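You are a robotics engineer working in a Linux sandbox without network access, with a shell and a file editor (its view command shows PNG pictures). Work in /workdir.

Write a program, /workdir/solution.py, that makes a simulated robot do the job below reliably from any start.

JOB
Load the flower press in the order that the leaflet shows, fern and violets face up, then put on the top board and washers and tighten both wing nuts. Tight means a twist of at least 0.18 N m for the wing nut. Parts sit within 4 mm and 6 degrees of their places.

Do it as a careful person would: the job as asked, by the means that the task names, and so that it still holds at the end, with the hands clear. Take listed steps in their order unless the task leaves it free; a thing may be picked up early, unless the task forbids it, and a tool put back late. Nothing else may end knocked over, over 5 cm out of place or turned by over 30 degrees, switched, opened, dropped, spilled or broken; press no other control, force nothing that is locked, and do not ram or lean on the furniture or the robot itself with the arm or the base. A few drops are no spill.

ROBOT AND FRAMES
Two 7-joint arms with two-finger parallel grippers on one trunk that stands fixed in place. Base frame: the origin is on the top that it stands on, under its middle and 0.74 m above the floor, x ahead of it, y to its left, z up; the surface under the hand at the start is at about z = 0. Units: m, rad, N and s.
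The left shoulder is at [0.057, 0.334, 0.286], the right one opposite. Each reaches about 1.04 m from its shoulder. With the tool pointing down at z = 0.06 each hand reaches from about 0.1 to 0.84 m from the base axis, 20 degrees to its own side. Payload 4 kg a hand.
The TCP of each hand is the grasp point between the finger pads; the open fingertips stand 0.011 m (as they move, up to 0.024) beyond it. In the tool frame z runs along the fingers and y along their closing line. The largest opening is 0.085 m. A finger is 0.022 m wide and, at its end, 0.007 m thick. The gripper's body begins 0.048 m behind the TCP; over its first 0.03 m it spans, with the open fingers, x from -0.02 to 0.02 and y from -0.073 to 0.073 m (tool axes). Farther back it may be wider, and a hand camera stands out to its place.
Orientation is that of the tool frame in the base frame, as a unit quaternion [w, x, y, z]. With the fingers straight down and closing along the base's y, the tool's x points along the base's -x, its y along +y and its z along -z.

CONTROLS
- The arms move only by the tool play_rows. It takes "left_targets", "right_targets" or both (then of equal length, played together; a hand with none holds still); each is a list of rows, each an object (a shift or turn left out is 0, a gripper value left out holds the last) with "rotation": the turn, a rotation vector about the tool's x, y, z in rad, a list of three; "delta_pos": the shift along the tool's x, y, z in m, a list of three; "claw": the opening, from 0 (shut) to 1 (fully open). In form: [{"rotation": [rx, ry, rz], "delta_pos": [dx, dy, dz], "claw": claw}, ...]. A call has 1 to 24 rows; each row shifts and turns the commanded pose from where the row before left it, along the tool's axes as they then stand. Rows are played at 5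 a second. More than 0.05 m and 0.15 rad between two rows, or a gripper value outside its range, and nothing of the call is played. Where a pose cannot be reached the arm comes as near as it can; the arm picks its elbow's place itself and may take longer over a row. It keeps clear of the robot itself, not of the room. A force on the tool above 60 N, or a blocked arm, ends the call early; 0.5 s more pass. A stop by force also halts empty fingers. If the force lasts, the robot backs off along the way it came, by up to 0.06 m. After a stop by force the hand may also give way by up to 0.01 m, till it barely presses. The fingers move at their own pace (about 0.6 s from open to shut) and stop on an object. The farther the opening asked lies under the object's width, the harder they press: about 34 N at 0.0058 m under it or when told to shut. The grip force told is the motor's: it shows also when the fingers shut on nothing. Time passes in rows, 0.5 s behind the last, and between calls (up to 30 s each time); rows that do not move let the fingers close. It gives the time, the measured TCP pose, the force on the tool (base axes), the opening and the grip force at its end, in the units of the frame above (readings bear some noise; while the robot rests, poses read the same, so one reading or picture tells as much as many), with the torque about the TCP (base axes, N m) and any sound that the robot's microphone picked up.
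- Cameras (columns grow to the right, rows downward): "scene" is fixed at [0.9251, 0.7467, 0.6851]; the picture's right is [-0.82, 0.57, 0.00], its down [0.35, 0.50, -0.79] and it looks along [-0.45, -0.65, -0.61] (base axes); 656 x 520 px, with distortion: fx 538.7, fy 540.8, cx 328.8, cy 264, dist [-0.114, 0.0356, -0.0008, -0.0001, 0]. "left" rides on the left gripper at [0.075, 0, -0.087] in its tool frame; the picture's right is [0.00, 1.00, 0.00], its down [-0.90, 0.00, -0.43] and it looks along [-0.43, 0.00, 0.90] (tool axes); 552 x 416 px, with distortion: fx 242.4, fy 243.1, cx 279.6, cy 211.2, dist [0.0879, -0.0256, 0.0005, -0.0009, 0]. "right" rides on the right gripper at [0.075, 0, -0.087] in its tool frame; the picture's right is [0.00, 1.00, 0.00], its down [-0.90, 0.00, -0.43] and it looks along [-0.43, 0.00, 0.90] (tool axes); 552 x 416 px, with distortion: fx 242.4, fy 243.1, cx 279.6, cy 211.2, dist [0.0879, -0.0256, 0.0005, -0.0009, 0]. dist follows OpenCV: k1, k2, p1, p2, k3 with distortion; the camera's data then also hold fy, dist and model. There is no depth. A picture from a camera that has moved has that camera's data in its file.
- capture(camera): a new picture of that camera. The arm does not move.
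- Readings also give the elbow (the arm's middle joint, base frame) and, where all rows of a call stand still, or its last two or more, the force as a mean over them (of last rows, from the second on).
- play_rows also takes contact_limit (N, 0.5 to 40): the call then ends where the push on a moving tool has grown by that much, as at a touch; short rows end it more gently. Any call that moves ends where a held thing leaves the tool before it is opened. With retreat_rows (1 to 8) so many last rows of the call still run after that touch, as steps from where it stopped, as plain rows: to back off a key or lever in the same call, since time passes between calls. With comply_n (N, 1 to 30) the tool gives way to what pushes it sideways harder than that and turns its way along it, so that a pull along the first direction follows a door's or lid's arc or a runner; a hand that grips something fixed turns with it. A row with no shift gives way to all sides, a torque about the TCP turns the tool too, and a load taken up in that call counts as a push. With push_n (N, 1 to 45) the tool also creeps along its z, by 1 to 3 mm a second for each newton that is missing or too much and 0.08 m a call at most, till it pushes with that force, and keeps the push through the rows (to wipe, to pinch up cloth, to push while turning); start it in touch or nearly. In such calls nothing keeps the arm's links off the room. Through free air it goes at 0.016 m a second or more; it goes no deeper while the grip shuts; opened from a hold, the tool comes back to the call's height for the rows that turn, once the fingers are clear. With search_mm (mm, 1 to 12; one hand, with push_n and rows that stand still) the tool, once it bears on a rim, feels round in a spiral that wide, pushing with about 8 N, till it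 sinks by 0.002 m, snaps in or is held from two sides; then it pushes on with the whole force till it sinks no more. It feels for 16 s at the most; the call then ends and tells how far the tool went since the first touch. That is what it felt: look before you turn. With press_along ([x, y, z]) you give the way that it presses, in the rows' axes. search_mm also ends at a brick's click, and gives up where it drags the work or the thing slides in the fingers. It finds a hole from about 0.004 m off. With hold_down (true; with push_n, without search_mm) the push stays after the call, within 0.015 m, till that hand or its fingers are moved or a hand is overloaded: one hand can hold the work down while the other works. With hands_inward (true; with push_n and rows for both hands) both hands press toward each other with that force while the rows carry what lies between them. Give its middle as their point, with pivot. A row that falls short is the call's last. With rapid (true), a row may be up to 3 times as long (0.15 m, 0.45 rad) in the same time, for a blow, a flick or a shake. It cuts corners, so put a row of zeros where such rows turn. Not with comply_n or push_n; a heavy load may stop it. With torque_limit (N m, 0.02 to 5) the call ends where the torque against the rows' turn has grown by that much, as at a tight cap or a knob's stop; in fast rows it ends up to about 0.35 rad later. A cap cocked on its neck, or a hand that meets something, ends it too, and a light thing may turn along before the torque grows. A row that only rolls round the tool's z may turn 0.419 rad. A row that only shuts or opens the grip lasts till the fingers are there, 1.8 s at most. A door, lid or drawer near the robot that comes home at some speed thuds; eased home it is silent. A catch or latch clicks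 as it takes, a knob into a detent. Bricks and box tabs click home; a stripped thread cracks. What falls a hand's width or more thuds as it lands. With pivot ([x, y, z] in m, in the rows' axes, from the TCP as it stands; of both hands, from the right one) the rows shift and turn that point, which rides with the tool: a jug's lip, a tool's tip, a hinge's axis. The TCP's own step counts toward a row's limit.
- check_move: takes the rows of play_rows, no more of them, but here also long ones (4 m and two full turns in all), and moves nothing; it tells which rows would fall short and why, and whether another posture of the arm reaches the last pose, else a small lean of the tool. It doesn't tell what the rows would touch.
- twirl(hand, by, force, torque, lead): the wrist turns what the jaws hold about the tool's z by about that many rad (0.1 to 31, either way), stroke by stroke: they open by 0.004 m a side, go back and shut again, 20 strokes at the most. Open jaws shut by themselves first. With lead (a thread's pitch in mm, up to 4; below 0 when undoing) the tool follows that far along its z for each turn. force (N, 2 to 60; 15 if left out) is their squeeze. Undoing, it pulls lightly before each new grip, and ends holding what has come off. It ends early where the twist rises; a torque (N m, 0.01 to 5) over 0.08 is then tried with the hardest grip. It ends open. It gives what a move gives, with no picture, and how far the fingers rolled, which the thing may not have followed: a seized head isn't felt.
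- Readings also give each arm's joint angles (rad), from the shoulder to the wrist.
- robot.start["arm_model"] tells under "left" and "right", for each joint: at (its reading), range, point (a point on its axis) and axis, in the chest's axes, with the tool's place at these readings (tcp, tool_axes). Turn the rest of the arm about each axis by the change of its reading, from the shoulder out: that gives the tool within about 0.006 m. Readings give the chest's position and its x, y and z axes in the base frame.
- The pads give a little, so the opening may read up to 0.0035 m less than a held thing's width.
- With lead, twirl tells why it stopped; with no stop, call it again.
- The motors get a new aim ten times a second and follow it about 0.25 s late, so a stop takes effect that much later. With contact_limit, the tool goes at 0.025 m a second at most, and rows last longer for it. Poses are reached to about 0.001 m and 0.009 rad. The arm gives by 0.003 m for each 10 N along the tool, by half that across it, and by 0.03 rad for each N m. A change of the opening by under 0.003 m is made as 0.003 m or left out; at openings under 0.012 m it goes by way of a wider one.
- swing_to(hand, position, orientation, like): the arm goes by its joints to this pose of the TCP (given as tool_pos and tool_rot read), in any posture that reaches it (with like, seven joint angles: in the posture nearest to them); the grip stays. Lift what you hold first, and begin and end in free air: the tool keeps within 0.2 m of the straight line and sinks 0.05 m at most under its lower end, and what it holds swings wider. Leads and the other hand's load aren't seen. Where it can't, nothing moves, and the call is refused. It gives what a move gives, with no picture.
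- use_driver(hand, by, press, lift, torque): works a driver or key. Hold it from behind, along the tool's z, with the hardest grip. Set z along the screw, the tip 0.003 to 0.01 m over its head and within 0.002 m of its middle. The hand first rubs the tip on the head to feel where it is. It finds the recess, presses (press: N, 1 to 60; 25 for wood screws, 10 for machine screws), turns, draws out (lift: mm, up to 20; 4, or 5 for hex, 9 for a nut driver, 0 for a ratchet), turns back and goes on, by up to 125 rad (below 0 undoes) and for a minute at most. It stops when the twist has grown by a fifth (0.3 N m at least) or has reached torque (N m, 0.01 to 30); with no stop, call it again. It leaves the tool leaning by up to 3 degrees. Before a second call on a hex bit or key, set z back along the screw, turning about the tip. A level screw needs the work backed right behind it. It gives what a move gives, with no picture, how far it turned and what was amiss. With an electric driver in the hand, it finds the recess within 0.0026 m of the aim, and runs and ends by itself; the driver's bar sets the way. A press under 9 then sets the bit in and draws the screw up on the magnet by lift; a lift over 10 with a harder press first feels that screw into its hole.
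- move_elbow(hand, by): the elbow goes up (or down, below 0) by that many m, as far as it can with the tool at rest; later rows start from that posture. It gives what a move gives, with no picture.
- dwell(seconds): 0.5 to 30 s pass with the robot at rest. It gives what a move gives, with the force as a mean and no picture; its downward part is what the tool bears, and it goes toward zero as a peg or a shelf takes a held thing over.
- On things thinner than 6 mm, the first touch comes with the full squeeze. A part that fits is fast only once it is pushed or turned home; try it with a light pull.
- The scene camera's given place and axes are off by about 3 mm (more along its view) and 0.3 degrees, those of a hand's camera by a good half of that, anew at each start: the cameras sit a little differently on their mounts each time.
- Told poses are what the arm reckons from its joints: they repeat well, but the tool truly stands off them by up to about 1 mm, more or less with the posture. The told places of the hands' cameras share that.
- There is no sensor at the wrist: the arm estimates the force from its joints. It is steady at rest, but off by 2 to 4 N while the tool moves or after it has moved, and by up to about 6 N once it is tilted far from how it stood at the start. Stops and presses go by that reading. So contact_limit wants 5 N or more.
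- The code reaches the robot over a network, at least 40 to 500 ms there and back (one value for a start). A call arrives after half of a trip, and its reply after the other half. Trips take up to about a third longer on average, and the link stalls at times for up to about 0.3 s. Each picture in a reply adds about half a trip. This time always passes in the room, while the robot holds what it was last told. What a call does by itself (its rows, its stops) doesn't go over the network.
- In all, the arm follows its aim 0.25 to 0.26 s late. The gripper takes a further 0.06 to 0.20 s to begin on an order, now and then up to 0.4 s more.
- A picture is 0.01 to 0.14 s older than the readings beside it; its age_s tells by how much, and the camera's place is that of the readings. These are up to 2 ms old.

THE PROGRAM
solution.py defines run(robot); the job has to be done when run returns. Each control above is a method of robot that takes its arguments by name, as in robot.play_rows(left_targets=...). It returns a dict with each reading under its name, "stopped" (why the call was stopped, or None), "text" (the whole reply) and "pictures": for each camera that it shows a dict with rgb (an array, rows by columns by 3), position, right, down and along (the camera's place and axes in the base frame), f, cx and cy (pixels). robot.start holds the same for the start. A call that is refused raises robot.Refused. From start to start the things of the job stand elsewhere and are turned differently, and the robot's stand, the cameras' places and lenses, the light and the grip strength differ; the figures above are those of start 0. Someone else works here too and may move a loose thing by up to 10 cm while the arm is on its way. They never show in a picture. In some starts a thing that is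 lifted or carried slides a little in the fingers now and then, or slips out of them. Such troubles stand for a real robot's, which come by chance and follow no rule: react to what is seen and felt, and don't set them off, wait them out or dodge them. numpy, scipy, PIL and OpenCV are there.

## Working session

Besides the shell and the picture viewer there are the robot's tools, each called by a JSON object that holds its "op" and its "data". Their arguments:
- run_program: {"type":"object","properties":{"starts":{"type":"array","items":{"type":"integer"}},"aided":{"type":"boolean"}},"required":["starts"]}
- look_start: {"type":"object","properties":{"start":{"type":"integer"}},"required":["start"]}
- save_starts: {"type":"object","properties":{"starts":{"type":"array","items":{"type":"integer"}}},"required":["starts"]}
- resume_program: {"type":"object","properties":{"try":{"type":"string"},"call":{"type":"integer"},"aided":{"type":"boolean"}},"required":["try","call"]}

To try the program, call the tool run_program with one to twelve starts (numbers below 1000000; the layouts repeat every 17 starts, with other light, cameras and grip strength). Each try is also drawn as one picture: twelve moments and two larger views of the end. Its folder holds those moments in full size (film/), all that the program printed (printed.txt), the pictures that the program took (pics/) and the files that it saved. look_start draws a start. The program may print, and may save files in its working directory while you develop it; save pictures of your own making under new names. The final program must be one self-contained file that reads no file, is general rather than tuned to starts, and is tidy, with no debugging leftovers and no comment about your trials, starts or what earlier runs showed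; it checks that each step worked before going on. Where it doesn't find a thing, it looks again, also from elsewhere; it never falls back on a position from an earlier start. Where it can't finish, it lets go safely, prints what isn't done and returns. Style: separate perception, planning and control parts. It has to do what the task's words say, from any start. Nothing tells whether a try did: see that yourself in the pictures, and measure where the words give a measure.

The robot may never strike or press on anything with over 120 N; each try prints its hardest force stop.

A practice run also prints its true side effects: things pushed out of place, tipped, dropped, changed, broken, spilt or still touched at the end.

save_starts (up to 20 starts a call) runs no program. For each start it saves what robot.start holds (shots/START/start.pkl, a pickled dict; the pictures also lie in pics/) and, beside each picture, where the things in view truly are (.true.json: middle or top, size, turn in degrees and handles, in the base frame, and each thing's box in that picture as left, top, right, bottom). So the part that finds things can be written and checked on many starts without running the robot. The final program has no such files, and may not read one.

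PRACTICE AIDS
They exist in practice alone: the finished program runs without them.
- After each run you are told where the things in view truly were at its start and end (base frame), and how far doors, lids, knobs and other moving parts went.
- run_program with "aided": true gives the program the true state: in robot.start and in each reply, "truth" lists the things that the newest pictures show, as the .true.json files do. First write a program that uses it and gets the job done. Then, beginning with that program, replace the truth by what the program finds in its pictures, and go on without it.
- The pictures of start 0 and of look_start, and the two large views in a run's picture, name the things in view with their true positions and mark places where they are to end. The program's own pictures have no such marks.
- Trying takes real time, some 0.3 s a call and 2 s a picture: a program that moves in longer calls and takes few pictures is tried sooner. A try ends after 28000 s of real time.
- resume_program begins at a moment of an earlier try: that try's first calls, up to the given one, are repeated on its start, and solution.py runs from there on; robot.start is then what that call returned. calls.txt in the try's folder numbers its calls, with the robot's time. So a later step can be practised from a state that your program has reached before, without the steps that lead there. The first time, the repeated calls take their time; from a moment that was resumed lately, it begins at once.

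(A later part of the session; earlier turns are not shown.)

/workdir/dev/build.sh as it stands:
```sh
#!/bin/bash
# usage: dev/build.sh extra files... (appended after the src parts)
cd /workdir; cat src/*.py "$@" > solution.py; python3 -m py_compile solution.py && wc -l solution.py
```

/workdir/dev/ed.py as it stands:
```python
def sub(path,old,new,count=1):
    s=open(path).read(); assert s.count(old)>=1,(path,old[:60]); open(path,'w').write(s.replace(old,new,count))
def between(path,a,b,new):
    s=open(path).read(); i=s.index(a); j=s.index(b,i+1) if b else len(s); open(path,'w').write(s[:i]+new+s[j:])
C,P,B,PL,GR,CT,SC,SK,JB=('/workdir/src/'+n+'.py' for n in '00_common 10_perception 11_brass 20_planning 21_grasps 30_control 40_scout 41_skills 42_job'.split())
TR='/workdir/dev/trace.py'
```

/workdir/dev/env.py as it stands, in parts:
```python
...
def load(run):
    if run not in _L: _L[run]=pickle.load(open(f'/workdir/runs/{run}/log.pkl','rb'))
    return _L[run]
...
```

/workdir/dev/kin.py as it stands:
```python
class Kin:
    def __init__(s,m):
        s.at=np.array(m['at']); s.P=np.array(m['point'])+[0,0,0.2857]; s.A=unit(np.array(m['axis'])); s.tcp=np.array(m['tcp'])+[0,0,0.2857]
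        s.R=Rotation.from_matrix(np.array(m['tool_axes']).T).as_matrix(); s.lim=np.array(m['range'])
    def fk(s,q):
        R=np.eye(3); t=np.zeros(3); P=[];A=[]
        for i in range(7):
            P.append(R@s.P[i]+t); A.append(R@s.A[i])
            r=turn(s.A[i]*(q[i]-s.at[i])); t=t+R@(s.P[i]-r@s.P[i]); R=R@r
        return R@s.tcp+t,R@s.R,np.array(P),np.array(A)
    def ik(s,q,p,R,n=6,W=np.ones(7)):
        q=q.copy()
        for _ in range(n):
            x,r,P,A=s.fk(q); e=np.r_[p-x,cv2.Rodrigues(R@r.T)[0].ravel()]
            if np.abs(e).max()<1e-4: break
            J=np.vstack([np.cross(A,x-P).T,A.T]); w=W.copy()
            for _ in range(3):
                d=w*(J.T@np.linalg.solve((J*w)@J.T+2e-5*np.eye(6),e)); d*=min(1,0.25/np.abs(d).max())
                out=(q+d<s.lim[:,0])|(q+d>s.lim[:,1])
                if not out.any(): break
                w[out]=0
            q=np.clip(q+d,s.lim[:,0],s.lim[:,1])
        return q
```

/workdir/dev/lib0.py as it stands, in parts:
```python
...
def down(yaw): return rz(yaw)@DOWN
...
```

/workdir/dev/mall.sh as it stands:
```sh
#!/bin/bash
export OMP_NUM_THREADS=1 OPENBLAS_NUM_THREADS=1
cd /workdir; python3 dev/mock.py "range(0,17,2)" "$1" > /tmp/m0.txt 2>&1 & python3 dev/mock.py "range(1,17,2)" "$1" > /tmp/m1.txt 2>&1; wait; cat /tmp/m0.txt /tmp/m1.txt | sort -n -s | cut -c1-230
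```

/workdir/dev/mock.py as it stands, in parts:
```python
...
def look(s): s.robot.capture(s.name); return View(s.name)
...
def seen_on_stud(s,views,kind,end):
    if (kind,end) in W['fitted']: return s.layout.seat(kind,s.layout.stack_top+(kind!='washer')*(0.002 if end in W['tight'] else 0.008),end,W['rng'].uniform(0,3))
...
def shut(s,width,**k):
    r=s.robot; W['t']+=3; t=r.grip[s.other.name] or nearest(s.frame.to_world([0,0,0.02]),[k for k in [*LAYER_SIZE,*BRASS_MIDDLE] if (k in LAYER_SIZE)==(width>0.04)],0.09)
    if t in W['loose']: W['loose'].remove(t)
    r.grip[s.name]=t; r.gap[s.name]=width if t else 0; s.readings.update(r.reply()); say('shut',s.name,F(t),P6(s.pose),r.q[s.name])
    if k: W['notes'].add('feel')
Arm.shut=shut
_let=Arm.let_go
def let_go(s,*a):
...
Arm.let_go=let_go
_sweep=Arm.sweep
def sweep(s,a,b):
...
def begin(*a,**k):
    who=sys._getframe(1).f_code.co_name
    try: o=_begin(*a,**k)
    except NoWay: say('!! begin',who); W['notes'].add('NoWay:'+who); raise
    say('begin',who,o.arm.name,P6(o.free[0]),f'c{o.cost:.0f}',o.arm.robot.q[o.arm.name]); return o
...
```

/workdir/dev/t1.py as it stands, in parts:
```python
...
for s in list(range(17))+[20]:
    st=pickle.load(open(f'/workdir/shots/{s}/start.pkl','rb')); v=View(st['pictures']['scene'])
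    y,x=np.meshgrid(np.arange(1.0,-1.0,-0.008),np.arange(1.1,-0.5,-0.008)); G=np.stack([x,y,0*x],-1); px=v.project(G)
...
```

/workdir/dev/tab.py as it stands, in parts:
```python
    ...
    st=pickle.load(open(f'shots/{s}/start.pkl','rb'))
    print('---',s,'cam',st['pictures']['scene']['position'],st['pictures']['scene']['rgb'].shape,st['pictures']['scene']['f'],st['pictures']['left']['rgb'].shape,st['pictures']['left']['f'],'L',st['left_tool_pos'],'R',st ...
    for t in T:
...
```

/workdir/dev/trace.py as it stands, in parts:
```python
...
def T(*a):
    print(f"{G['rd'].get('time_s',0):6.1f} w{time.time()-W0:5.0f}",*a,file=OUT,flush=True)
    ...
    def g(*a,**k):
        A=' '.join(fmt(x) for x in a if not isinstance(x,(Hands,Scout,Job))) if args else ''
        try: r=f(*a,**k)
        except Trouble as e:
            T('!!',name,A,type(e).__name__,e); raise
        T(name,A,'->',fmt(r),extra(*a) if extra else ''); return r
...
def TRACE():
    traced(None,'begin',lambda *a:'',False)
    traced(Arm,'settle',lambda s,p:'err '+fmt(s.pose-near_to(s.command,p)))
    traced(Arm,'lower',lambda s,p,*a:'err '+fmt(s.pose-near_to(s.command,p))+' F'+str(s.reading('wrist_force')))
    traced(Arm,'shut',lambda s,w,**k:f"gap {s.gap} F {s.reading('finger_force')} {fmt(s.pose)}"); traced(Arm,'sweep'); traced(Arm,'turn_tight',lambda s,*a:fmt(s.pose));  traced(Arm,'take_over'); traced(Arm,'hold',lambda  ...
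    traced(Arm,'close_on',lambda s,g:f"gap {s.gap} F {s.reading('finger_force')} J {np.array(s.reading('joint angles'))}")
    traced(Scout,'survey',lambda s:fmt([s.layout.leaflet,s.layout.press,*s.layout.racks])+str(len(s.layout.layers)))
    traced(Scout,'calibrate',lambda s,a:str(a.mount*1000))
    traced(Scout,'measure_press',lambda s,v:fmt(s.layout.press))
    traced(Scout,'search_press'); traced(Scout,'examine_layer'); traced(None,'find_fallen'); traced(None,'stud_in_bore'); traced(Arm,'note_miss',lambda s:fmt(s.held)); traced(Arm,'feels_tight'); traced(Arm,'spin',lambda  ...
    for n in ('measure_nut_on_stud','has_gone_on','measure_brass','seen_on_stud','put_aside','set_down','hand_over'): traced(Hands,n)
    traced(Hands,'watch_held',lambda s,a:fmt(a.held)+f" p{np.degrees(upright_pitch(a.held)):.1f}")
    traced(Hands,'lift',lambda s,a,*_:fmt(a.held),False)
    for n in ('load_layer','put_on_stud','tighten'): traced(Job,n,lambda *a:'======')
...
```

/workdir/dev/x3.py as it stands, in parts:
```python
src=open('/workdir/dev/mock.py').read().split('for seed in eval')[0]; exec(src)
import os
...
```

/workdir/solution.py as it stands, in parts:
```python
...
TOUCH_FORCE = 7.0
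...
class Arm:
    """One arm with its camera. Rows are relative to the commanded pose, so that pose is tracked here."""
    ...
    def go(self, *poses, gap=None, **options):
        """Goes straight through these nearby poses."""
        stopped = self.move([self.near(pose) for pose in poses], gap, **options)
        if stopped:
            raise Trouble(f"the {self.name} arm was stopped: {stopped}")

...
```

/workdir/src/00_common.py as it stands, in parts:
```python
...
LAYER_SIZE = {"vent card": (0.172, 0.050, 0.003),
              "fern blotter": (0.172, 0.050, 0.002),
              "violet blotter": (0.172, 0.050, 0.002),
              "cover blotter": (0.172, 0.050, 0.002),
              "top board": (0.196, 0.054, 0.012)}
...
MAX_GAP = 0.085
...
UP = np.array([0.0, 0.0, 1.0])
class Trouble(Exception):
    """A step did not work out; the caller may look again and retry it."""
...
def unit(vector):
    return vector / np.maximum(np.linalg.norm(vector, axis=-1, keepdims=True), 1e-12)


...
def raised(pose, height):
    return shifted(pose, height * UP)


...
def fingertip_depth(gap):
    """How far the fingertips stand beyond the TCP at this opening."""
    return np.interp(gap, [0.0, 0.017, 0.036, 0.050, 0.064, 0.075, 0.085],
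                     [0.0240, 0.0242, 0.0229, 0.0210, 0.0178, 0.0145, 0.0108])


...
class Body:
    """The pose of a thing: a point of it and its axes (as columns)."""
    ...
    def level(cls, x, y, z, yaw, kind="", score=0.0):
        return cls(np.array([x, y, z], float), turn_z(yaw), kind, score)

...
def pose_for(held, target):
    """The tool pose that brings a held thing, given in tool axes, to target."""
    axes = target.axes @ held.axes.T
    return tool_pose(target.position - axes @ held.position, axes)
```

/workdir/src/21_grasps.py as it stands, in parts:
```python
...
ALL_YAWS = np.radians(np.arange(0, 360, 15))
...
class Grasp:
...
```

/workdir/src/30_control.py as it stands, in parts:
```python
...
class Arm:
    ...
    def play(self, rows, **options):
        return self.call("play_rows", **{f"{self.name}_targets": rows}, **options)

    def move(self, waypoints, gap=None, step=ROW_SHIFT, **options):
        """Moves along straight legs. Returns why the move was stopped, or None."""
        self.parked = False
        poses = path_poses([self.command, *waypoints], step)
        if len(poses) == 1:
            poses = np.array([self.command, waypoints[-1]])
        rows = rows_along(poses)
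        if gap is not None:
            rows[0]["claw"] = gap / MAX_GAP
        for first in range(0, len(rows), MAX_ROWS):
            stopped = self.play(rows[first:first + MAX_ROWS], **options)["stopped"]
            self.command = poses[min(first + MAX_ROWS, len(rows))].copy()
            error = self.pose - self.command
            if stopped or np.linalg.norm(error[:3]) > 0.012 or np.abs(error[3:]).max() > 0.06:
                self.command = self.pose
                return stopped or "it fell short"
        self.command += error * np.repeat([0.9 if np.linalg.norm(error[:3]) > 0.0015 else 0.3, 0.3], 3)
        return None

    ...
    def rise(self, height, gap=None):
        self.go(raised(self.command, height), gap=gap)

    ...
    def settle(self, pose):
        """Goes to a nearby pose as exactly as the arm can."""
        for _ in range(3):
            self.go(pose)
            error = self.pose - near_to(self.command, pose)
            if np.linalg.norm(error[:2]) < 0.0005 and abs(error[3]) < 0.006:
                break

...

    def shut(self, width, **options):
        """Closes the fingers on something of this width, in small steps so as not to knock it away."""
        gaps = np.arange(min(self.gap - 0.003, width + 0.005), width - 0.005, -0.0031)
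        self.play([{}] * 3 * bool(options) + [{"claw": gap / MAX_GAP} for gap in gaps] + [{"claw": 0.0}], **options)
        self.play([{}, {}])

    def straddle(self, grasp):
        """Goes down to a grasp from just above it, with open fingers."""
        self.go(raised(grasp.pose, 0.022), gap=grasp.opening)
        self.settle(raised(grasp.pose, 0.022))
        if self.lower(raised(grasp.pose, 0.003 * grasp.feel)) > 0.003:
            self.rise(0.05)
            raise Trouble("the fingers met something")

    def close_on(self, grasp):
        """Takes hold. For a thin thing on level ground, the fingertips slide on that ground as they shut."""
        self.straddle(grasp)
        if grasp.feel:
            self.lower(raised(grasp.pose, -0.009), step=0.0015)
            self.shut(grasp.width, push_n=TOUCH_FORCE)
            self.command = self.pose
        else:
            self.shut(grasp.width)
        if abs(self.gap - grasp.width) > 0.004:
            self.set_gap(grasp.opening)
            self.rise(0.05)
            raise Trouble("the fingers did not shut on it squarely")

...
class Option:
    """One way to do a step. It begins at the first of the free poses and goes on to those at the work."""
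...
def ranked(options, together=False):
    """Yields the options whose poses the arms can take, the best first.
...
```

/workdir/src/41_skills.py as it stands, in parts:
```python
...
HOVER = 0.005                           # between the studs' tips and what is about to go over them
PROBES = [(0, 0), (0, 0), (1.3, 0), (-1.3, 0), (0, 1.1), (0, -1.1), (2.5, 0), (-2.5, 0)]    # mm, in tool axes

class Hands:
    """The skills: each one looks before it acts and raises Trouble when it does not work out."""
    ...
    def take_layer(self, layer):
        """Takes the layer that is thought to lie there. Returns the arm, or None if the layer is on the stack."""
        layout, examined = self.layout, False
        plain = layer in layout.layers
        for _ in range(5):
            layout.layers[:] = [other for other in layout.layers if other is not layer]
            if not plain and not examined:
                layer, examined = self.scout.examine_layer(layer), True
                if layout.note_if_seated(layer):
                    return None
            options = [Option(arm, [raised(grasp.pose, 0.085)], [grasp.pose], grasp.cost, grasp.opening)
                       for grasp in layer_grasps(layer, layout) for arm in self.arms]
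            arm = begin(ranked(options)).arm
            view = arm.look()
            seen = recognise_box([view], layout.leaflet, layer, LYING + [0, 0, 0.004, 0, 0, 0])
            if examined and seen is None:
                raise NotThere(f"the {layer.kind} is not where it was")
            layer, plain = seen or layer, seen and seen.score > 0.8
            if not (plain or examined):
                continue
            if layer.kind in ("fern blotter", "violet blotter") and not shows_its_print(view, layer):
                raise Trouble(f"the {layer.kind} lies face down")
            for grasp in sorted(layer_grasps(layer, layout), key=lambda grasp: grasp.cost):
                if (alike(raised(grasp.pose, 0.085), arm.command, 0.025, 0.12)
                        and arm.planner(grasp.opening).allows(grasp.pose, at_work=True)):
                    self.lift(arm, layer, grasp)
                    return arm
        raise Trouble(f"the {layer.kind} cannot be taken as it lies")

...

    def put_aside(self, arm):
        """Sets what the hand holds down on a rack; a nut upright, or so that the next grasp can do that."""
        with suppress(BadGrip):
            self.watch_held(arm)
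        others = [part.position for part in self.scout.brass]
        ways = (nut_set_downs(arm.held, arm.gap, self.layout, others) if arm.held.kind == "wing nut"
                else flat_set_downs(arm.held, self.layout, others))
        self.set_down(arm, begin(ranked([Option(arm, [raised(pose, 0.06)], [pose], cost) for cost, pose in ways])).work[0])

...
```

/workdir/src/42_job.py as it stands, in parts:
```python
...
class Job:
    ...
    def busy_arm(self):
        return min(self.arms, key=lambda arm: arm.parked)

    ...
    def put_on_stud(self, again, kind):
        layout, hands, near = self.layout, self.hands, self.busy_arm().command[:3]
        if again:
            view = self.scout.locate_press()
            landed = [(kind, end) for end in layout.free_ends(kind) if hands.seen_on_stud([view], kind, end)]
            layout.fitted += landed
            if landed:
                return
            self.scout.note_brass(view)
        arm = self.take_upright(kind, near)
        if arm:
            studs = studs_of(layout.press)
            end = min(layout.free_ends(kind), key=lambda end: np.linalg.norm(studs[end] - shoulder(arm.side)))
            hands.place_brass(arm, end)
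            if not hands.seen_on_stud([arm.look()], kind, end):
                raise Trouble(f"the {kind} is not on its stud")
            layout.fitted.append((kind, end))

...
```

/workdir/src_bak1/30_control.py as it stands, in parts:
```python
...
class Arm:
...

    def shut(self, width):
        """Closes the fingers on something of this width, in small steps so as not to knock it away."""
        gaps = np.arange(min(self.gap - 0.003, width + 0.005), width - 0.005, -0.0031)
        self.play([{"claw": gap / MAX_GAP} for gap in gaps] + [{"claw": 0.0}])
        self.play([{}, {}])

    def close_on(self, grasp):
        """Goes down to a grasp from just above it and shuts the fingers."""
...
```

```bash
cd /workdir; export OMP_NUM_THREADS=1 OPENBLAS_NUM_THREADS=1; python3 - <<'E'
exec(open('/workdir/dev/ed.py').read())
between(CT,'    def shut(self','    def straddle','''    def shut(self, width):
        """Closes the fingers on something of this width, in small steps so as not to knock it away."""
        gaps = np.arange(min(self.gap - 0.003, width + 0.005), width - 0.005, -0.0031)
        self.play([{"claw": gap / MAX_GAP} for gap in gaps] + [{"claw": 0.0}])
        self.play([{}, {}])

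''')
sub(CT,'''            self.shut(grasp.width, push_n=TOUCH_FORCE)
            self.command = self.pose
        else:
            self.shut(grasp.width)
''','''            self.rise(fingertip_depth(grasp.width) - fingertip_depth(grasp.opening) - 0.0008)
        self.shut(grasp.width)
''')
sub(CT,"        for _ in range(3):\n            self.go(pose)\n","        for _ in range(5):\n            self.go(pose)\n")
sub(CT,"np.repeat([0.9 if np.linalg.norm(error[:3]) > 0.0015 else 0.3, 0.3], 3)","np.repeat([0.9 if np.linalg.norm(error[:3]) > 0.0015 else 0.5, 0.3], 3)")
sub(SK,'''    def put_aside(self''','''    def is_on_stud(self, arm, view, kind, end):
        """Whether this arm's view shows such a part on the stud. A washer that has caught on it is pushed down."""
        part, seat = self.seen_on_stud([view], kind, end), self.layout.seat(kind, self.layout.stack_top, end)
        if part and kind == "washer" and part.position[2] > seat.position[2] + 0.0035:
            tips = seat.position + (0.003 + fingertip_depth(PUSHING_GAP)) * UP
            poses = [np.array([*tips, yaw, 0, 0]) for yaw in ALL_YAWS]
            option = begin(ranked([Option(arm, [raised(pose, 0.04)], [pose], gap=PUSHING_GAP) for pose in poses]))
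            arm.straddle(Grasp(option.work[0], PUSHING_GAP, PUSHING_GAP))
            arm.rise(0.04)
        return bool(part)

    def put_aside(self''')
sub(SK,"PROBES = ","PUSHING_GAP = 0.012                     # the fingers pass a stud, but not the washer on it\nPROBES = ")
sub(JB,"if hands.seen_on_stud([view], kind, end)]","if hands.is_on_stud(self.busy_arm(), view, kind, end)]")
sub(JB,"if not hands.seen_on_stud([arm.look()], kind, end):","if not hands.is_on_stud(arm, arm.look(), kind, end):")
sub(TR,"'measure_nut_on_stud',","'measure_nut_on_stud','steady_press',")
M='/workdir/dev/mock.py'
sub(M,"    if k: W['notes'].add('feel')\n","")
sub(M,"_sweep=Arm.sweep","""_close=Arm.close_on
def close_on(s,g):
    if g.feel: W['notes'].add('feel'); g.feel=False; g.pose=raised(g.pose,-0.001)
    _close(s,g)
Arm.close_on=close_on
_sweep=Arm.sweep""")
E
python3 dev/lint.py; timeout 560 dev/mall.sh [100]
```

```text
undefined set()
unused set()
unknown attrs set()
long lines 20
0 100 ok  t988 cpu25 chk111 sw0 y0.61 ['drop', 'feel', 'sweep'] []
1 100 ok  t856 cpu20 chk84 sw0 y0.58 ['drop', 'feel'] []
2 100 BAD t983 cpu65 chk167 sw0 y0.52 ['NoWay:take_layer', 'NoWay:view_of', 'drop', 'feel', 'flipl'] ['Trouble: the next part is nowhere to be seen or out of reach']
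3 100 ok  t1221 cpu39 chk147 sw0 y0.56 ['NoWay:hand_over', 'NoWay:tighten_nut', 'drop', 'feel'] ['Trouble: no arm can get there.']
4 100 ok  t841 cpu18 chk85 sw0 y0.61 ['drop', 'feel'] []
5 100 ok  t1067 cpu23 chk123 sw0 y0.51 ['drop', 'feel'] []
6 100 ok  t1056 cpu30 chk114 sw0 y0.52 ['drop', 'feel'] []
7 100 ok  t894 cpu18 chk93 sw0 y0.57 ['drop', 'feel'] []
8 100 ok  t1075 cpu31 chk122 sw0 y0.54 ['drop', 'feel'] []
9 100 ok  t1246 cpu34 chk154 sw0 y0.61 ['NoWay:take_layer', 'drop', 'feel'] []
10 100 ok  t1182 cpu44 chk134 sw0 y0.53 ['drop', 'feel', 'sweep'] []
11 100 ok  t1028 cpu27 chk119 sw0 y0.52 ['drop'] []
12 100 ok  t887 cpu22 chk96 sw0 y0.59 ['drop', 'feel'] []
13 100 BAD t559 cpu24 chk94 sw0 y0.51 ['NoWay:take_layer', 'NoWay:view_of', 'drop', 'feel'] ['Trouble: the next part is nowhere to be seen or out of reach']
14 100 BAD t1212 cpu107 chk168 sw0 y0.50 ['drop', 'feel', 'sweep'] ['Trouble: the wing nut cannot be taken as it lies.']
15 100 ok  t911 cpu22 chk94 sw0 y0.60 ['drop', 'feel'] []
16 100 ok  t984 cpu20 chk112 sw0 y0.55 ['drop', 'feel'] []
```

```bash
cd /workdir; export OMP_NUM_THREADS=1 OPENBLAS_NUM_THREADS=1; cat > dev/exp6.py <<'E'

# ---- dev: skip strokes / inject drops ----
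def which():
    p=np.array(G['job'].scout.robot.start['left_tool_pos']); return min(IDS,key=lambda s:np.linalg.norm(p-IDS[s]))
def inject(h,arm):
    kind=arm.held.kind
    if kind not in PLAN.get(which(),()) or G.get(kind): return
    G[kind]=1; L=h.layout; n=unit(L.leaflet.axes[:,2]*[1,1,0]); spot=L.leaflet.position+(0.34 if kind in LAYER_SIZE else 0.31)*n
    poses=[pose_for(arm.held,Body.level(*spot[:2],0.03,L.leaflet.yaw+t)) for t in (0.2,0.2+np.pi)]
    o=begin(ranked([Option(arm,[raised(p,0.08)],[p]) for p in poses])); arm.go(o.work[0]); arm.let_go(); arm.rise(0.08); T('INJECTED',kind,spot)
    raise Trouble('injected drop')
_pl,_pb,_tt,_mn=Hands.place_layer,Hands.place_brass,Arm.turn_tight,Hands.measure_nut_on_stud
def place_layer(h,arm): inject(h,arm); _pl(h,arm)
def place_brass(h,arm,end): inject(h,arm); _pb(h,arm,end)
def turn_tight(s,first):
    if 'full' in PLAN.get(which(),()): return _tt(s,first)
    G['fake']=1
def measure_nut_on_stud(h,w,end):
    n=_mn(h,w,end)
    if G.pop('fake',0): n.position[2]-=0.008
    return n
Hands.place_layer,Hands.place_brass,Arm.turn_tight,Hands.measure_nut_on_stud=place_layer,place_brass,turn_tight,measure_nut_on_stud
E
python3 - <<'E'
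import pickle
ids={s:list(map(float,pickle.load(open(f'/workdir/shots/{s}/start.pkl','rb'))['left_tool_pos'])) for s in range(34)}
open('/workdir/dev/ids.py','w').write('\nIDS='+repr(ids)+'\n'); print(len({tuple(v) for v in ids.values()}))
E
echo "PLAN={14:['full'],12:['full'],0:['cover blotter','washer'],5:['washer','vent card','wing nut'],16:['fern blotter']}" > dev/plan.py
dev/build.sh dev/trace.py dev/ids.py dev/plan.py dev/exp6.py
(for s in 2 13 14 3; do timeout 200 python3 -u dev/mock.py [$s] [100] -v > /tmp/v$s.txt 2>&1; done) > /dev/null 2>&1 &
```

```text
34
2665 solution.py
```

{"op": "run_program", "data": {"starts": [14,12,0,2,5,9,10,16], "aided": true}}

```text
start 14: the program ran to its end; ended at 1151 s after 855 calls; force stops 0; side effects: none; picture: runs/031_start14/film.png
truly, at the start (base frame, m): press base middle [0.404, 0.012, 0.032], turned 132.0 degrees; vent card middle [0.384, -0.253, 0.016], turned 49.0 degrees; fern blotter middle [0.593, 0.176, 0.015], turned 48.0 degrees; cover blotter middle [0.259, -0.147, 0.015], turned 49.0 degrees; vent card middle [0.197, -0.093, 0.016], turned 49.0 degrees; violet blotter middle [0.321, -0.2, 0.015], turned 49.0 degrees; cover blotter middle [0.714, 0.066, 0.015], turned 48.0 degrees; vent card middle [0.653, 0.121, 0.016], turned 48.0 degrees; top board middle [0.532, 0.231, 0.02], turned 48.0 degrees; washer middle [0.173, -0.249, 0.015], turned 49.0 degrees; washer middle [0.683, 0.275, 0.015], turned 48.0 degrees; wing nut middle [0.2, -0.288, 0.013], turned 112.0 degrees; wing nut middle [0.742, 0.221, 0.016], turned 138.0 degrees; right sheet rack middle [0.64, 0.168, 0.009], turned 48.0 degrees; flower press leaflet middle [0.216, 0.188, 0.133], turned 41.0 degrees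; left sheet rack middle [0.273, -0.193, 0.009], turned 49.0 degrees
truly, at the end (base frame, m): press base middle [0.418, 0.012, 0.032], turned 94.0 degrees; vent card middle [0.418, 0.011, 0.035], turned 94.0 degrees; fern blotter middle [0.418, 0.011, 0.024], turned -86.0 degrees; cover blotter middle [0.418, 0.012, 0.026], turned 94.0 degrees; vent card middle [0.419, 0.011, 0.021], turned -86.0 degrees; violet blotter middle [0.418, 0.012, 0.031], turned 94.0 degrees; cover blotter middle [0.419, 0.012, 0.033], turned 94.0 degrees; vent card middle [0.418, 0.011, 0.028], turned -85.0 degrees; top board middle [0.417, 0.012, 0.043], turned -85.0 degrees; washer middle [0.423, -0.06, 0.049], turned 54.0 degrees; washer middle [0.412, 0.084, 0.049], turned -108.0 degrees; wing nut middle [0.423, -0.06, 0.06], turned 164.0 degrees; wing nut middle [0.412, 0.083, 0.06], turned -72.0 degrees
Trouble: the fingers did not shut on it squarely.
Trouble: the left arm was stopped: it fell short.
Trouble: the left arm was stopped: it fell short.
Trouble: the wing nut is not on its stud.
Trouble: the wing nut is not on its stud.
Trouble: the wing nut is not on its stud.
Trouble: the wing nut is not on its stud.
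Trouble: no arm can get there.
Giving up, as a step failed 7 times. Not done: tightening the wing nuts.
robot time 1150.5 cpu 51 pics 145

start 12: the program ran to its end; ended at 1096 s after 687 calls; force stops 0; side effects: none; picture: runs/031_start12/film.png
truly, at the start (base frame, m): press base middle [0.486, -0.013, 0.032], turned 3.0 degrees; vent card middle [0.636, -0.22, 0.016], turned 85.0 degrees; fern blotter middle [0.489, 0.236, 0.015], turned 93.0 degrees; cover blotter middle [0.472, -0.206, 0.015], turned 85.0 degrees; vent card middle [0.391, -0.199, 0.016], turned 85.0 degrees; violet blotter middle [0.554, -0.213, 0.015], turned 85.0 degrees; cover blotter middle [0.653, 0.245, 0.015], turned 93.0 degrees; vent card middle [0.571, 0.24, 0.016], turned 93.0 degrees; top board middle [0.407, 0.231, 0.02], turned 93.0 degrees; washer middle [0.462, -0.339, 0.015], turned 85.0 degrees; washer middle [0.482, 0.369, 0.015], turned 93.0 degrees; wing nut middle [0.51, -0.358, 0.013], turned -25.0 degrees; wing nut middle [0.562, 0.374, 0.016], turned -177.0 degrees; left sheet rack middle [0.511, -0.235, 0.009], turned 85.0 degrees; flower press leaflet middle [0.219, -0.012, 0.133], turned 92.0 degrees; right sheet rack middle [0.528, 0.264, 0.009], turned 93.0 degrees
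truly, at the end (base frame, m): press base middle [0.483, -0.016, 0.032], turned -7.0 degrees; vent card middle [0.484, -0.016, 0.028], turned 173.0 degrees; fern blotter middle [0.483, -0.016, 0.024], turned 172.0 degrees; cover blotter middle [0.483, -0.016, 0.026], turned 173.0 degrees; vent card middle [0.484, -0.017, 0.021], turned 173.0 degrees; violet blotter middle [0.483, -0.016, 0.031], turned -7.0 degrees; vent card middle [0.484, -0.016, 0.035], turned -7.0 degrees; top board middle [0.483, -0.016, 0.043], turned -7.0 degrees; washer middle [0.554, -0.025, 0.049], turned 145.0 degrees; washer middle [0.411, -0.007, 0.049], turned 105.0 degrees; wing nut middle [0.554, -0.026, 0.06], turned 37.0 degrees; wing nut middle [0.411, -0.007, 0.06], turned 98.0 degrees
Trouble: the fern blotter slipped out of the left hand.
Trouble: the cover blotter slipped out of the right hand.
Trouble: the violet blotter slipped out of the right hand.
Trouble: the cover blotter slipped out of the left hand.
Trouble: the wing nut slipped out of the right hand.
Trouble: the wing nut is not on its stud.
Done: the press is loaded and both wing nuts are tight.
robot time 1096.2 cpu 44 pics 119

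start 0: the program ran to its end; ended at 592 s after 473 calls; force stops 0; side effects: none; picture: runs/031_start0/film.png
truly, at the start (base frame, m): press base middle [0.45, 0.08, 0.032], turned 90.0 degrees; vent card middle [0.584, -0.146, 0.016], turned 92.0 degrees; fern blotter middle [0.439, 0.335, 0.015], turned 97.0 degrees; cover blotter middle [0.42, -0.152, 0.015], turned 92.0 degrees; vent card middle [0.338, -0.156, 0.016], turned 92.0 degrees; violet blotter middle [0.502, -0.149, 0.015], turned 92.0 degrees; cover blotter middle [0.601, 0.356, 0.015], turned 97.0 degrees; vent card middle [0.52, 0.345, 0.016], turned 97.0 degrees; top board middle [0.357, 0.324, 0.02], turned 97.0 degrees; washer middle [0.426, -0.286, 0.015], turned 92.0 degrees; washer middle [0.422, 0.468, 0.015], turned 97.0 degrees; wing nut middle [0.496, -0.302, 0.013], turned 64.0 degrees; wing nut middle [0.502, 0.478, 0.016], turned -173.0 degrees; left sheet rack middle [0.462, -0.177, 0.009], turned 92.0 degrees; right sheet rack middle [0.476, 0.366, 0.009], turned 97.0 degrees; flower press leaflet middle [0.175, -0.016, 0.133], turned 92.0 degrees
truly, at the end (base frame, m): press base middle [0.451, 0.08, 0.032], turned 90.0 degrees; vent card middle [0.452, 0.08, 0.028], turned 90.0 degrees; cover blotter middle [0.452, 0.079, 0.032], turned 90.0 degrees; vent card middle [0.452, 0.08, 0.021], turned 90.0 degrees; violet blotter middle [0.452, 0.08, 0.031], turned 90.0 degrees; cover blotter middle [0.452, 0.08, 0.026], turned 90.0 degrees; top board middle [0.452, 0.08, 0.042], turned 90.0 degrees; washer middle [0.452, 0.151, 0.049], turned -158.0 degrees; washer middle [0.584, -0.009, 0.001], turned -8.0 degrees; wing nut middle [0.495,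 -0.305, 0.012], turned 64.0 degrees; wing nut middle [0.502, 0.478, 0.016], turned -173.0 degrees
Trouble: injected drop.
Trouble: injected drop.
Trouble: the fingers did not shut on it squarely.
Trouble: the fingers did not shut on it squarely.
Trouble: the fingers did not shut on it squarely.
Trouble: the fingers did not shut on it squarely.
Trouble: the fingers did not shut on it squarely.
Trouble: the fingers did not shut on it squarely.
Trouble: the fingers did not shut on it squarely.
Giving up, as a step failed 7 times. Not done: putting on the washers, putting on the wing nuts, tightening the wing nuts.
robot time 591.9 cpu 34 pics 83

start 2: the program ran to its end; ended at 817 s after 644 calls; force stops 0; side effects: none; picture: runs/031_start2/film.png
truly, at the start (base frame, m): press base middle [0.403, 0.021, 0.032], turned 135.0 degrees; vent card middle [0.671, -0.053, 0.016], turned 132.0 degrees; fern blotter middle [0.225, 0.178, 0.015], turned 135.0 degrees; cover blotter middle [0.549, -0.163, 0.015], turned 132.0 degrees; vent card middle [0.488, -0.217, 0.016], turned 132.0 degrees; violet blotter middle [0.61, -0.108, 0.015], turned 132.0 degrees; cover blotter middle [0.34, 0.295, 0.015], turned 135.0 degrees; vent card middle [0.282, 0.236, 0.016], turned 135.0 degrees; top board middle [0.167, 0.119, 0.02], turned 135.0 degrees; washer middle [0.639, -0.261, 0.015], turned 132.0 degrees; washer middle [0.13, 0.272, 0.015], turned 135.0 degrees; wing nut middle [0.703, -0.243, 0.007], turned -84.0 degrees; wing nut middle [0.026, 0.235, 0.007], turned -76.0 degrees; flower press leaflet middle [0.259, -0.231, 0.133], turned 133.0 degrees; left sheet rack middle [0.597, -0.154, 0.009], turned 132.0 degrees; right sheet rack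 middle [0.235, 0.225, 0.009], turned 135.0 degrees
truly, at the end (base frame, m): press base middle [0.404, 0.02, 0.032], turned 135.0 degrees; fern blotter middle [0.404, 0.021, 0.024], turned 135.0 degrees; cover blotter middle [0.404, 0.021, 0.026], turned 135.0 degrees; vent card middle [0.405, 0.021, 0.021], turned 135.0 degrees; cover blotter middle [0.403, 0.02, 0.032], turned 135.0 degrees; top board middle [0.404, 0.021, 0.042], turned 135.0 degrees; washer middle [0.455, -0.03, 0.049], turned -114.0 degrees; washer middle [0.353, 0.07, 0.049], turned 92.0 degrees; wing nut middle [0.353, 0.071, 0.066], turned 46.0 degrees; wing nut middle [0.455, -0.031, 0.066], turned 43.0 degrees; moisture meter middle [-0.013, 0.719, 0.17], turned -45.0 degrees; copper watering jug middle [0.093, 0.915, 0.223], turned 155.0 degrees
Trouble: the cover blotter does not lie flat on the stack.
Trouble: the next part is nowhere to be seen or out of reach.
Trouble: the left arm was stopped: stopped in row 1 (right hand): the held thing left the tool; the commanded pose is now the measured one.
Done: the press is loaded and both wing nuts are tight.
robot time 817.3 cpu 153 pics 124

start 5: the program ran to its end; ended at 725 s after 485 calls; force stops 0; side effects: none; picture: runs/031_start5/film.png
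truly, at the start (base frame, m): press base middle [0.418, -0.006, 0.032], turned 112.0 degrees; vent card middle [0.353, -0.261, 0.016], turned 43.0 degrees; fern blotter middle [0.599, 0.203, 0.015], turned 48.0 degrees; cover blotter middle [0.242, -0.141, 0.015], turned 43.0 degrees; vent card middle [0.186, -0.08, 0.016], turned 43.0 degrees; violet blotter middle [0.298, -0.201, 0.015], turned 43.0 degrees; cover blotter middle [0.722, 0.094, 0.015], turned 48.0 degrees; vent card middle [0.66, 0.149, 0.016], turned 48.0 degrees; top board middle [0.538, 0.258, 0.02], turned 48.0 degrees; washer middle [0.144, -0.233, 0.015], turned 43.0 degrees; washer middle [0.689, 0.303, 0.015], turned 48.0 degrees; wing nut middle [0.199, -0.291, 0.016], turned 133.0 degrees; wing nut middle [0.749, 0.249, 0.016], turned 138.0 degrees; right sheet rack middle [0.647, 0.195, 0.009], turned 48.0 degrees; flower press leaflet middle [0.227, 0.2, 0.133], turned 42.0 degrees; left sheet rack middle [0.251, -0.188, 0.009], turned 43.0 degrees
truly, at the end (base frame, m): press base middle [0.413, -0.001, 0.032], turned 112.0 degrees; vent card middle [0.414, -0.002, 0.035], turned 112.0 degrees; fern blotter middle [0.414, -0.002, 0.024], turned -68.0 degrees; cover blotter middle [0.413, 0.0, 0.026], turned 112.0 degrees; vent card middle [0.413, -0.002, 0.021], turned 112.0 degrees; violet blotter middle [0.414, -0.001, 0.031], turned 112.0 degrees; cover blotter middle [0.415, -0.002, 0.032], turned 112.0 degrees; vent card middle [0.414, -0.001, 0.028], turned 113.0 degrees; top board middle [0.413, -0.001, 0.042], turned -68.0 degrees; washer middle [0.386, 0.066, 0.049], turned 89.0 degrees; washer middle [0.493, -0.099, 0.001], turned -133.0 degrees; wing nut middle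 [0.199, -0.291, 0.016], turned 133.0 degrees; wing nut middle [0.749, 0.249, 0.016], turned 138.0 degrees
Trouble: injected drop.
Trouble: injected drop.
Trouble: the fingers did not shut on it squarely.
Trouble: the fingers did not shut on it squarely.
Trouble: the fingers did not shut on it squarely.
Trouble: the fingers did not shut on it squarely.
Trouble: the fingers did not shut on it squarely.
Trouble: the fingers did not shut on it squarely.
Trouble: the fingers did not shut on it squarely.
Giving up, as a step failed 7 times. Not done: putting on the washers, putting on the wing nuts, tightening the wing nuts.
robot time 724.6 cpu 37 pics 90

start 9: the program ran to its end; ended at 932 s after 703 calls; force stops 0; side effects: none; picture: runs/031_start9/film.png
truly, at the start (base frame, m): press base middle [0.45, 0.08, 0.032], turned 90.0 degrees; vent card middle [0.596, -0.163, 0.016], turned 88.0 degrees; fern blotter middle [0.439, 0.325, 0.015], turned 93.0 degrees; cover blotter middle [0.432, -0.158, 0.015], turned 88.0 degrees; vent card middle [0.35, -0.156, 0.016], turned 88.0 degrees; violet blotter middle [0.514, -0.161, 0.015], turned 88.0 degrees; cover blotter middle [0.602, 0.335, 0.015], turned 93.0 degrees; vent card middle [0.52, 0.33, 0.016], turned 93.0 degrees; top board middle [0.357, 0.32, 0.02], turned 93.0 degrees; washer middle [0.429, -0.292, 0.015], turned 88.0 degrees; washer middle [0.432, 0.459, 0.015], turned 93.0 degrees; wing nut middle [0.469, -0.33, 0.007], turned -115.0 degrees; wing nut middle [0.39, 0.48, 0.008], turned -9.0 degrees; left sheet rack middle [0.472, -0.186, 0.009], turned 88.0 degrees; right sheet rack middle [0.478, 0.354, 0.009], turned 93.0 degrees; flower press leaflet middle [0.183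, 0.013, 0.133], turned 95.0 degrees
truly, at the end (base frame, m): press base middle [0.45, 0.08, 0.032], turned 91.0 degrees; vent card middle [0.45, 0.079, 0.035], turned 91.0 degrees; fern blotter middle [0.45, 0.079, 0.024], turned 91.0 degrees; cover blotter middle [0.45, 0.08, 0.032], turned 91.0 degrees; vent card middle [0.45, 0.079, 0.021], turned 91.0 degrees; violet blotter middle [0.451, 0.08, 0.031], turned -89.0 degrees; cover blotter middle [0.449, 0.08, 0.026], turned 91.0 degrees; vent card middle [0.45, 0.08, 0.028], turned 91.0 degrees; top board middle [0.45, 0.08, 0.042], turned 91.0 degrees; washer middle [0.452, 0.008, 0.049], turned 88.0 degrees; washer middle [0.449, 0.152, 0.049], turned -106.0 degrees; wing nut middle [0.449, 0.152, 0.066], turned -8.0 degrees; wing nut middle [0.451, 0.008, 0.066], turned -177.0 degrees
Trouble: the fern blotter slipped out of the left hand.
Trouble: the fingers did not shut on it squarely.
Trouble: the fingers did not shut on it squarely.
Trouble: the fingers did not shut on it squarely.
Trouble: the fingers did not shut on it squarely.
Trouble: the vent card slipped out of the right hand.
Done: the press is loaded and both wing nuts are tight.
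robot time 931.7 cpu 51 pics 130

start 10: the program ran to its end; ended at 679 s after 522 calls; force stops 0; side effects: none; picture: runs/031_start10/film.png
truly, at the start (base frame, m): press base middle [0.445, 0.021, 0.032], turned 45.0 degrees; vent card middle [0.374, -0.245, 0.016], turned 45.0 degrees; fern blotter middle [0.603, 0.178, 0.015], turned 47.0 degrees; cover blotter middle [0.258, -0.129, 0.015], turned 45.0 degrees; vent card middle [0.2, -0.071, 0.016], turned 45.0 degrees; violet blotter middle [0.316, -0.187, 0.015], turned 45.0 degrees; cover blotter middle [0.722, 0.065, 0.015], turned 47.0 degrees; vent card middle [0.662, 0.122, 0.016], turned 47.0 degrees; top board middle [0.543, 0.234, 0.02], turned 47.0 degrees; washer middle [0.164, -0.225, 0.015], turned 45.0 degrees; washer middle [0.695, 0.275, 0.015], turned 47.0 degrees; wing nut middle [0.175, -0.288, 0.007], turned -41.0 degrees; wing nut middle [0.679, 0.305, 0.013], turned 38.0 degrees; flower press leaflet middle [0.249, 0.214, 0.133], turned 47.0 degrees; left sheet rack middle [0.269, -0.177, 0.009], turned 45.0 degrees; right sheet rack middle [0.65, 0.169, 0.009], turned 47.0 degrees
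truly, at the end (base frame, m): press base middle [0.446, 0.021, 0.032], turned 45.0 degrees; fern blotter middle [0.446, 0.021, 0.024], turned -135.0 degrees; cover blotter middle [0.446, 0.021, 0.026], turned 45.0 degrees; vent card middle [0.445, 0.021, 0.021], turned 45.0 degrees; violet blotter middle [0.445, 0.021, 0.031], turned 45.0 degrees; cover blotter middle [0.445, 0.021, 0.032], turned 45.0 degrees; vent card middle [0.445, 0.021, 0.028], turned 45.0 degrees; top board middle [0.445, 0.021, 0.042], turned 45.0 degrees; washer middle [0.496, 0.072, 0.049], turned -22.0 degrees; washer middle [0.394, -0.029, 0.049], turned 115.0 degrees; wing nut middle [0.497, 0.072, 0.066], turned 138.0 degrees; wing nut middle [0.394, -0.029, 0.066], turned 138.0 degrees
Trouble: the cover blotter does not lie flat on the stack.
Trouble: the fingers did not shut on it squarely.
Trouble: no arm can get there.
Done: the press is loaded and both wing nuts are tight.
robot time 678.9 cpu 39 pics 97

start 16: the program ran to its end; ended at 486 s after 326 calls; force stops 0; side effects: none; picture: runs/031_start16/film.png
truly, at the start (base frame, m): press base middle [0.445, 0.01, 0.032], turned -48.0 degrees; vent card middle [0.385, -0.263, 0.016], turned 45.0 degrees; fern blotter middle [0.581, 0.183, 0.015], turned 49.0 degrees; cover blotter middle [0.269, -0.146, 0.015], turned 45.0 degrees; vent card middle [0.212, -0.088, 0.016], turned 45.0 degrees; violet blotter middle [0.327, -0.204, 0.015], turned 45.0 degrees; cover blotter middle [0.704, 0.075, 0.015], turned 49.0 degrees; vent card middle [0.642, 0.129, 0.016], turned 49.0 degrees; top board middle [0.519, 0.237, 0.02], turned 49.0 degrees; washer middle [0.67, 0.283, 0.015], turned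 49.0 degrees; wing nut middle [0.231, -0.298, 0.016], turned 135.0 degrees; wing nut middle [0.691, 0.4, 0.007], turned -107.0 degrees; right sheet rack middle [0.629, 0.176, 0.009], turned 49.0 degrees; flower press leaflet middle [0.237, 0.191, 0.133], turned 43.0 degrees; left sheet rack middle [0.28, -0.194, 0.009], turned 45.0 degrees
truly, at the end (base frame, m): press base middle [0.445, 0.01, 0.032], turned -48.0 degrees; vent card middle [0.385, -0.263, 0.016], turned 45.0 degrees; fern blotter middle [0.545, -0.134, 0.001], turned 55.0 degrees; cover blotter middle [0.269, -0.146, 0.015], turned 45.0 degrees; vent card middle [0.446, 0.01, 0.022], turned 132.0 degrees; violet blotter middle [0.327, -0.204, 0.015], turned 45.0 degrees; cover blotter middle [0.704, 0.075, 0.015], turned 49.0 degrees; vent card middle [0.642, 0.129, 0.016], turned 49.0 degrees; top board middle [0.519, 0.237, 0.02], turned 49.0 degrees; washer middle [0.175, -0.241, 0.015], turned 45.0 degrees; washer middle [0.67, 0.283, 0.015], turned 49.0 degrees; wing nut middle [0.231, -0.298, 0.016], turned 135.0 degrees; wing nut middle [0.691, 0.4, 0.007], turned -107.0 degrees
Trouble: injected drop.
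Trouble: the next part is nowhere to be seen or out of reach.
Trouble: the fingers did not shut on it squarely.
Trouble: the fingers did not shut on it squarely.
Trouble: the fingers did not shut on it squarely.
Trouble: the fingers did not shut on it squarely.
Trouble: the next part is nowhere to be seen or out of reach.
Giving up, as a step failed 7 times. Not done: loading the layers and the top board, finding the washers and the wing nuts, putting on the washers, putting on the wing nuts, tightening the wing nuts.
robot time 486.2 cpu 39 pics 71
```

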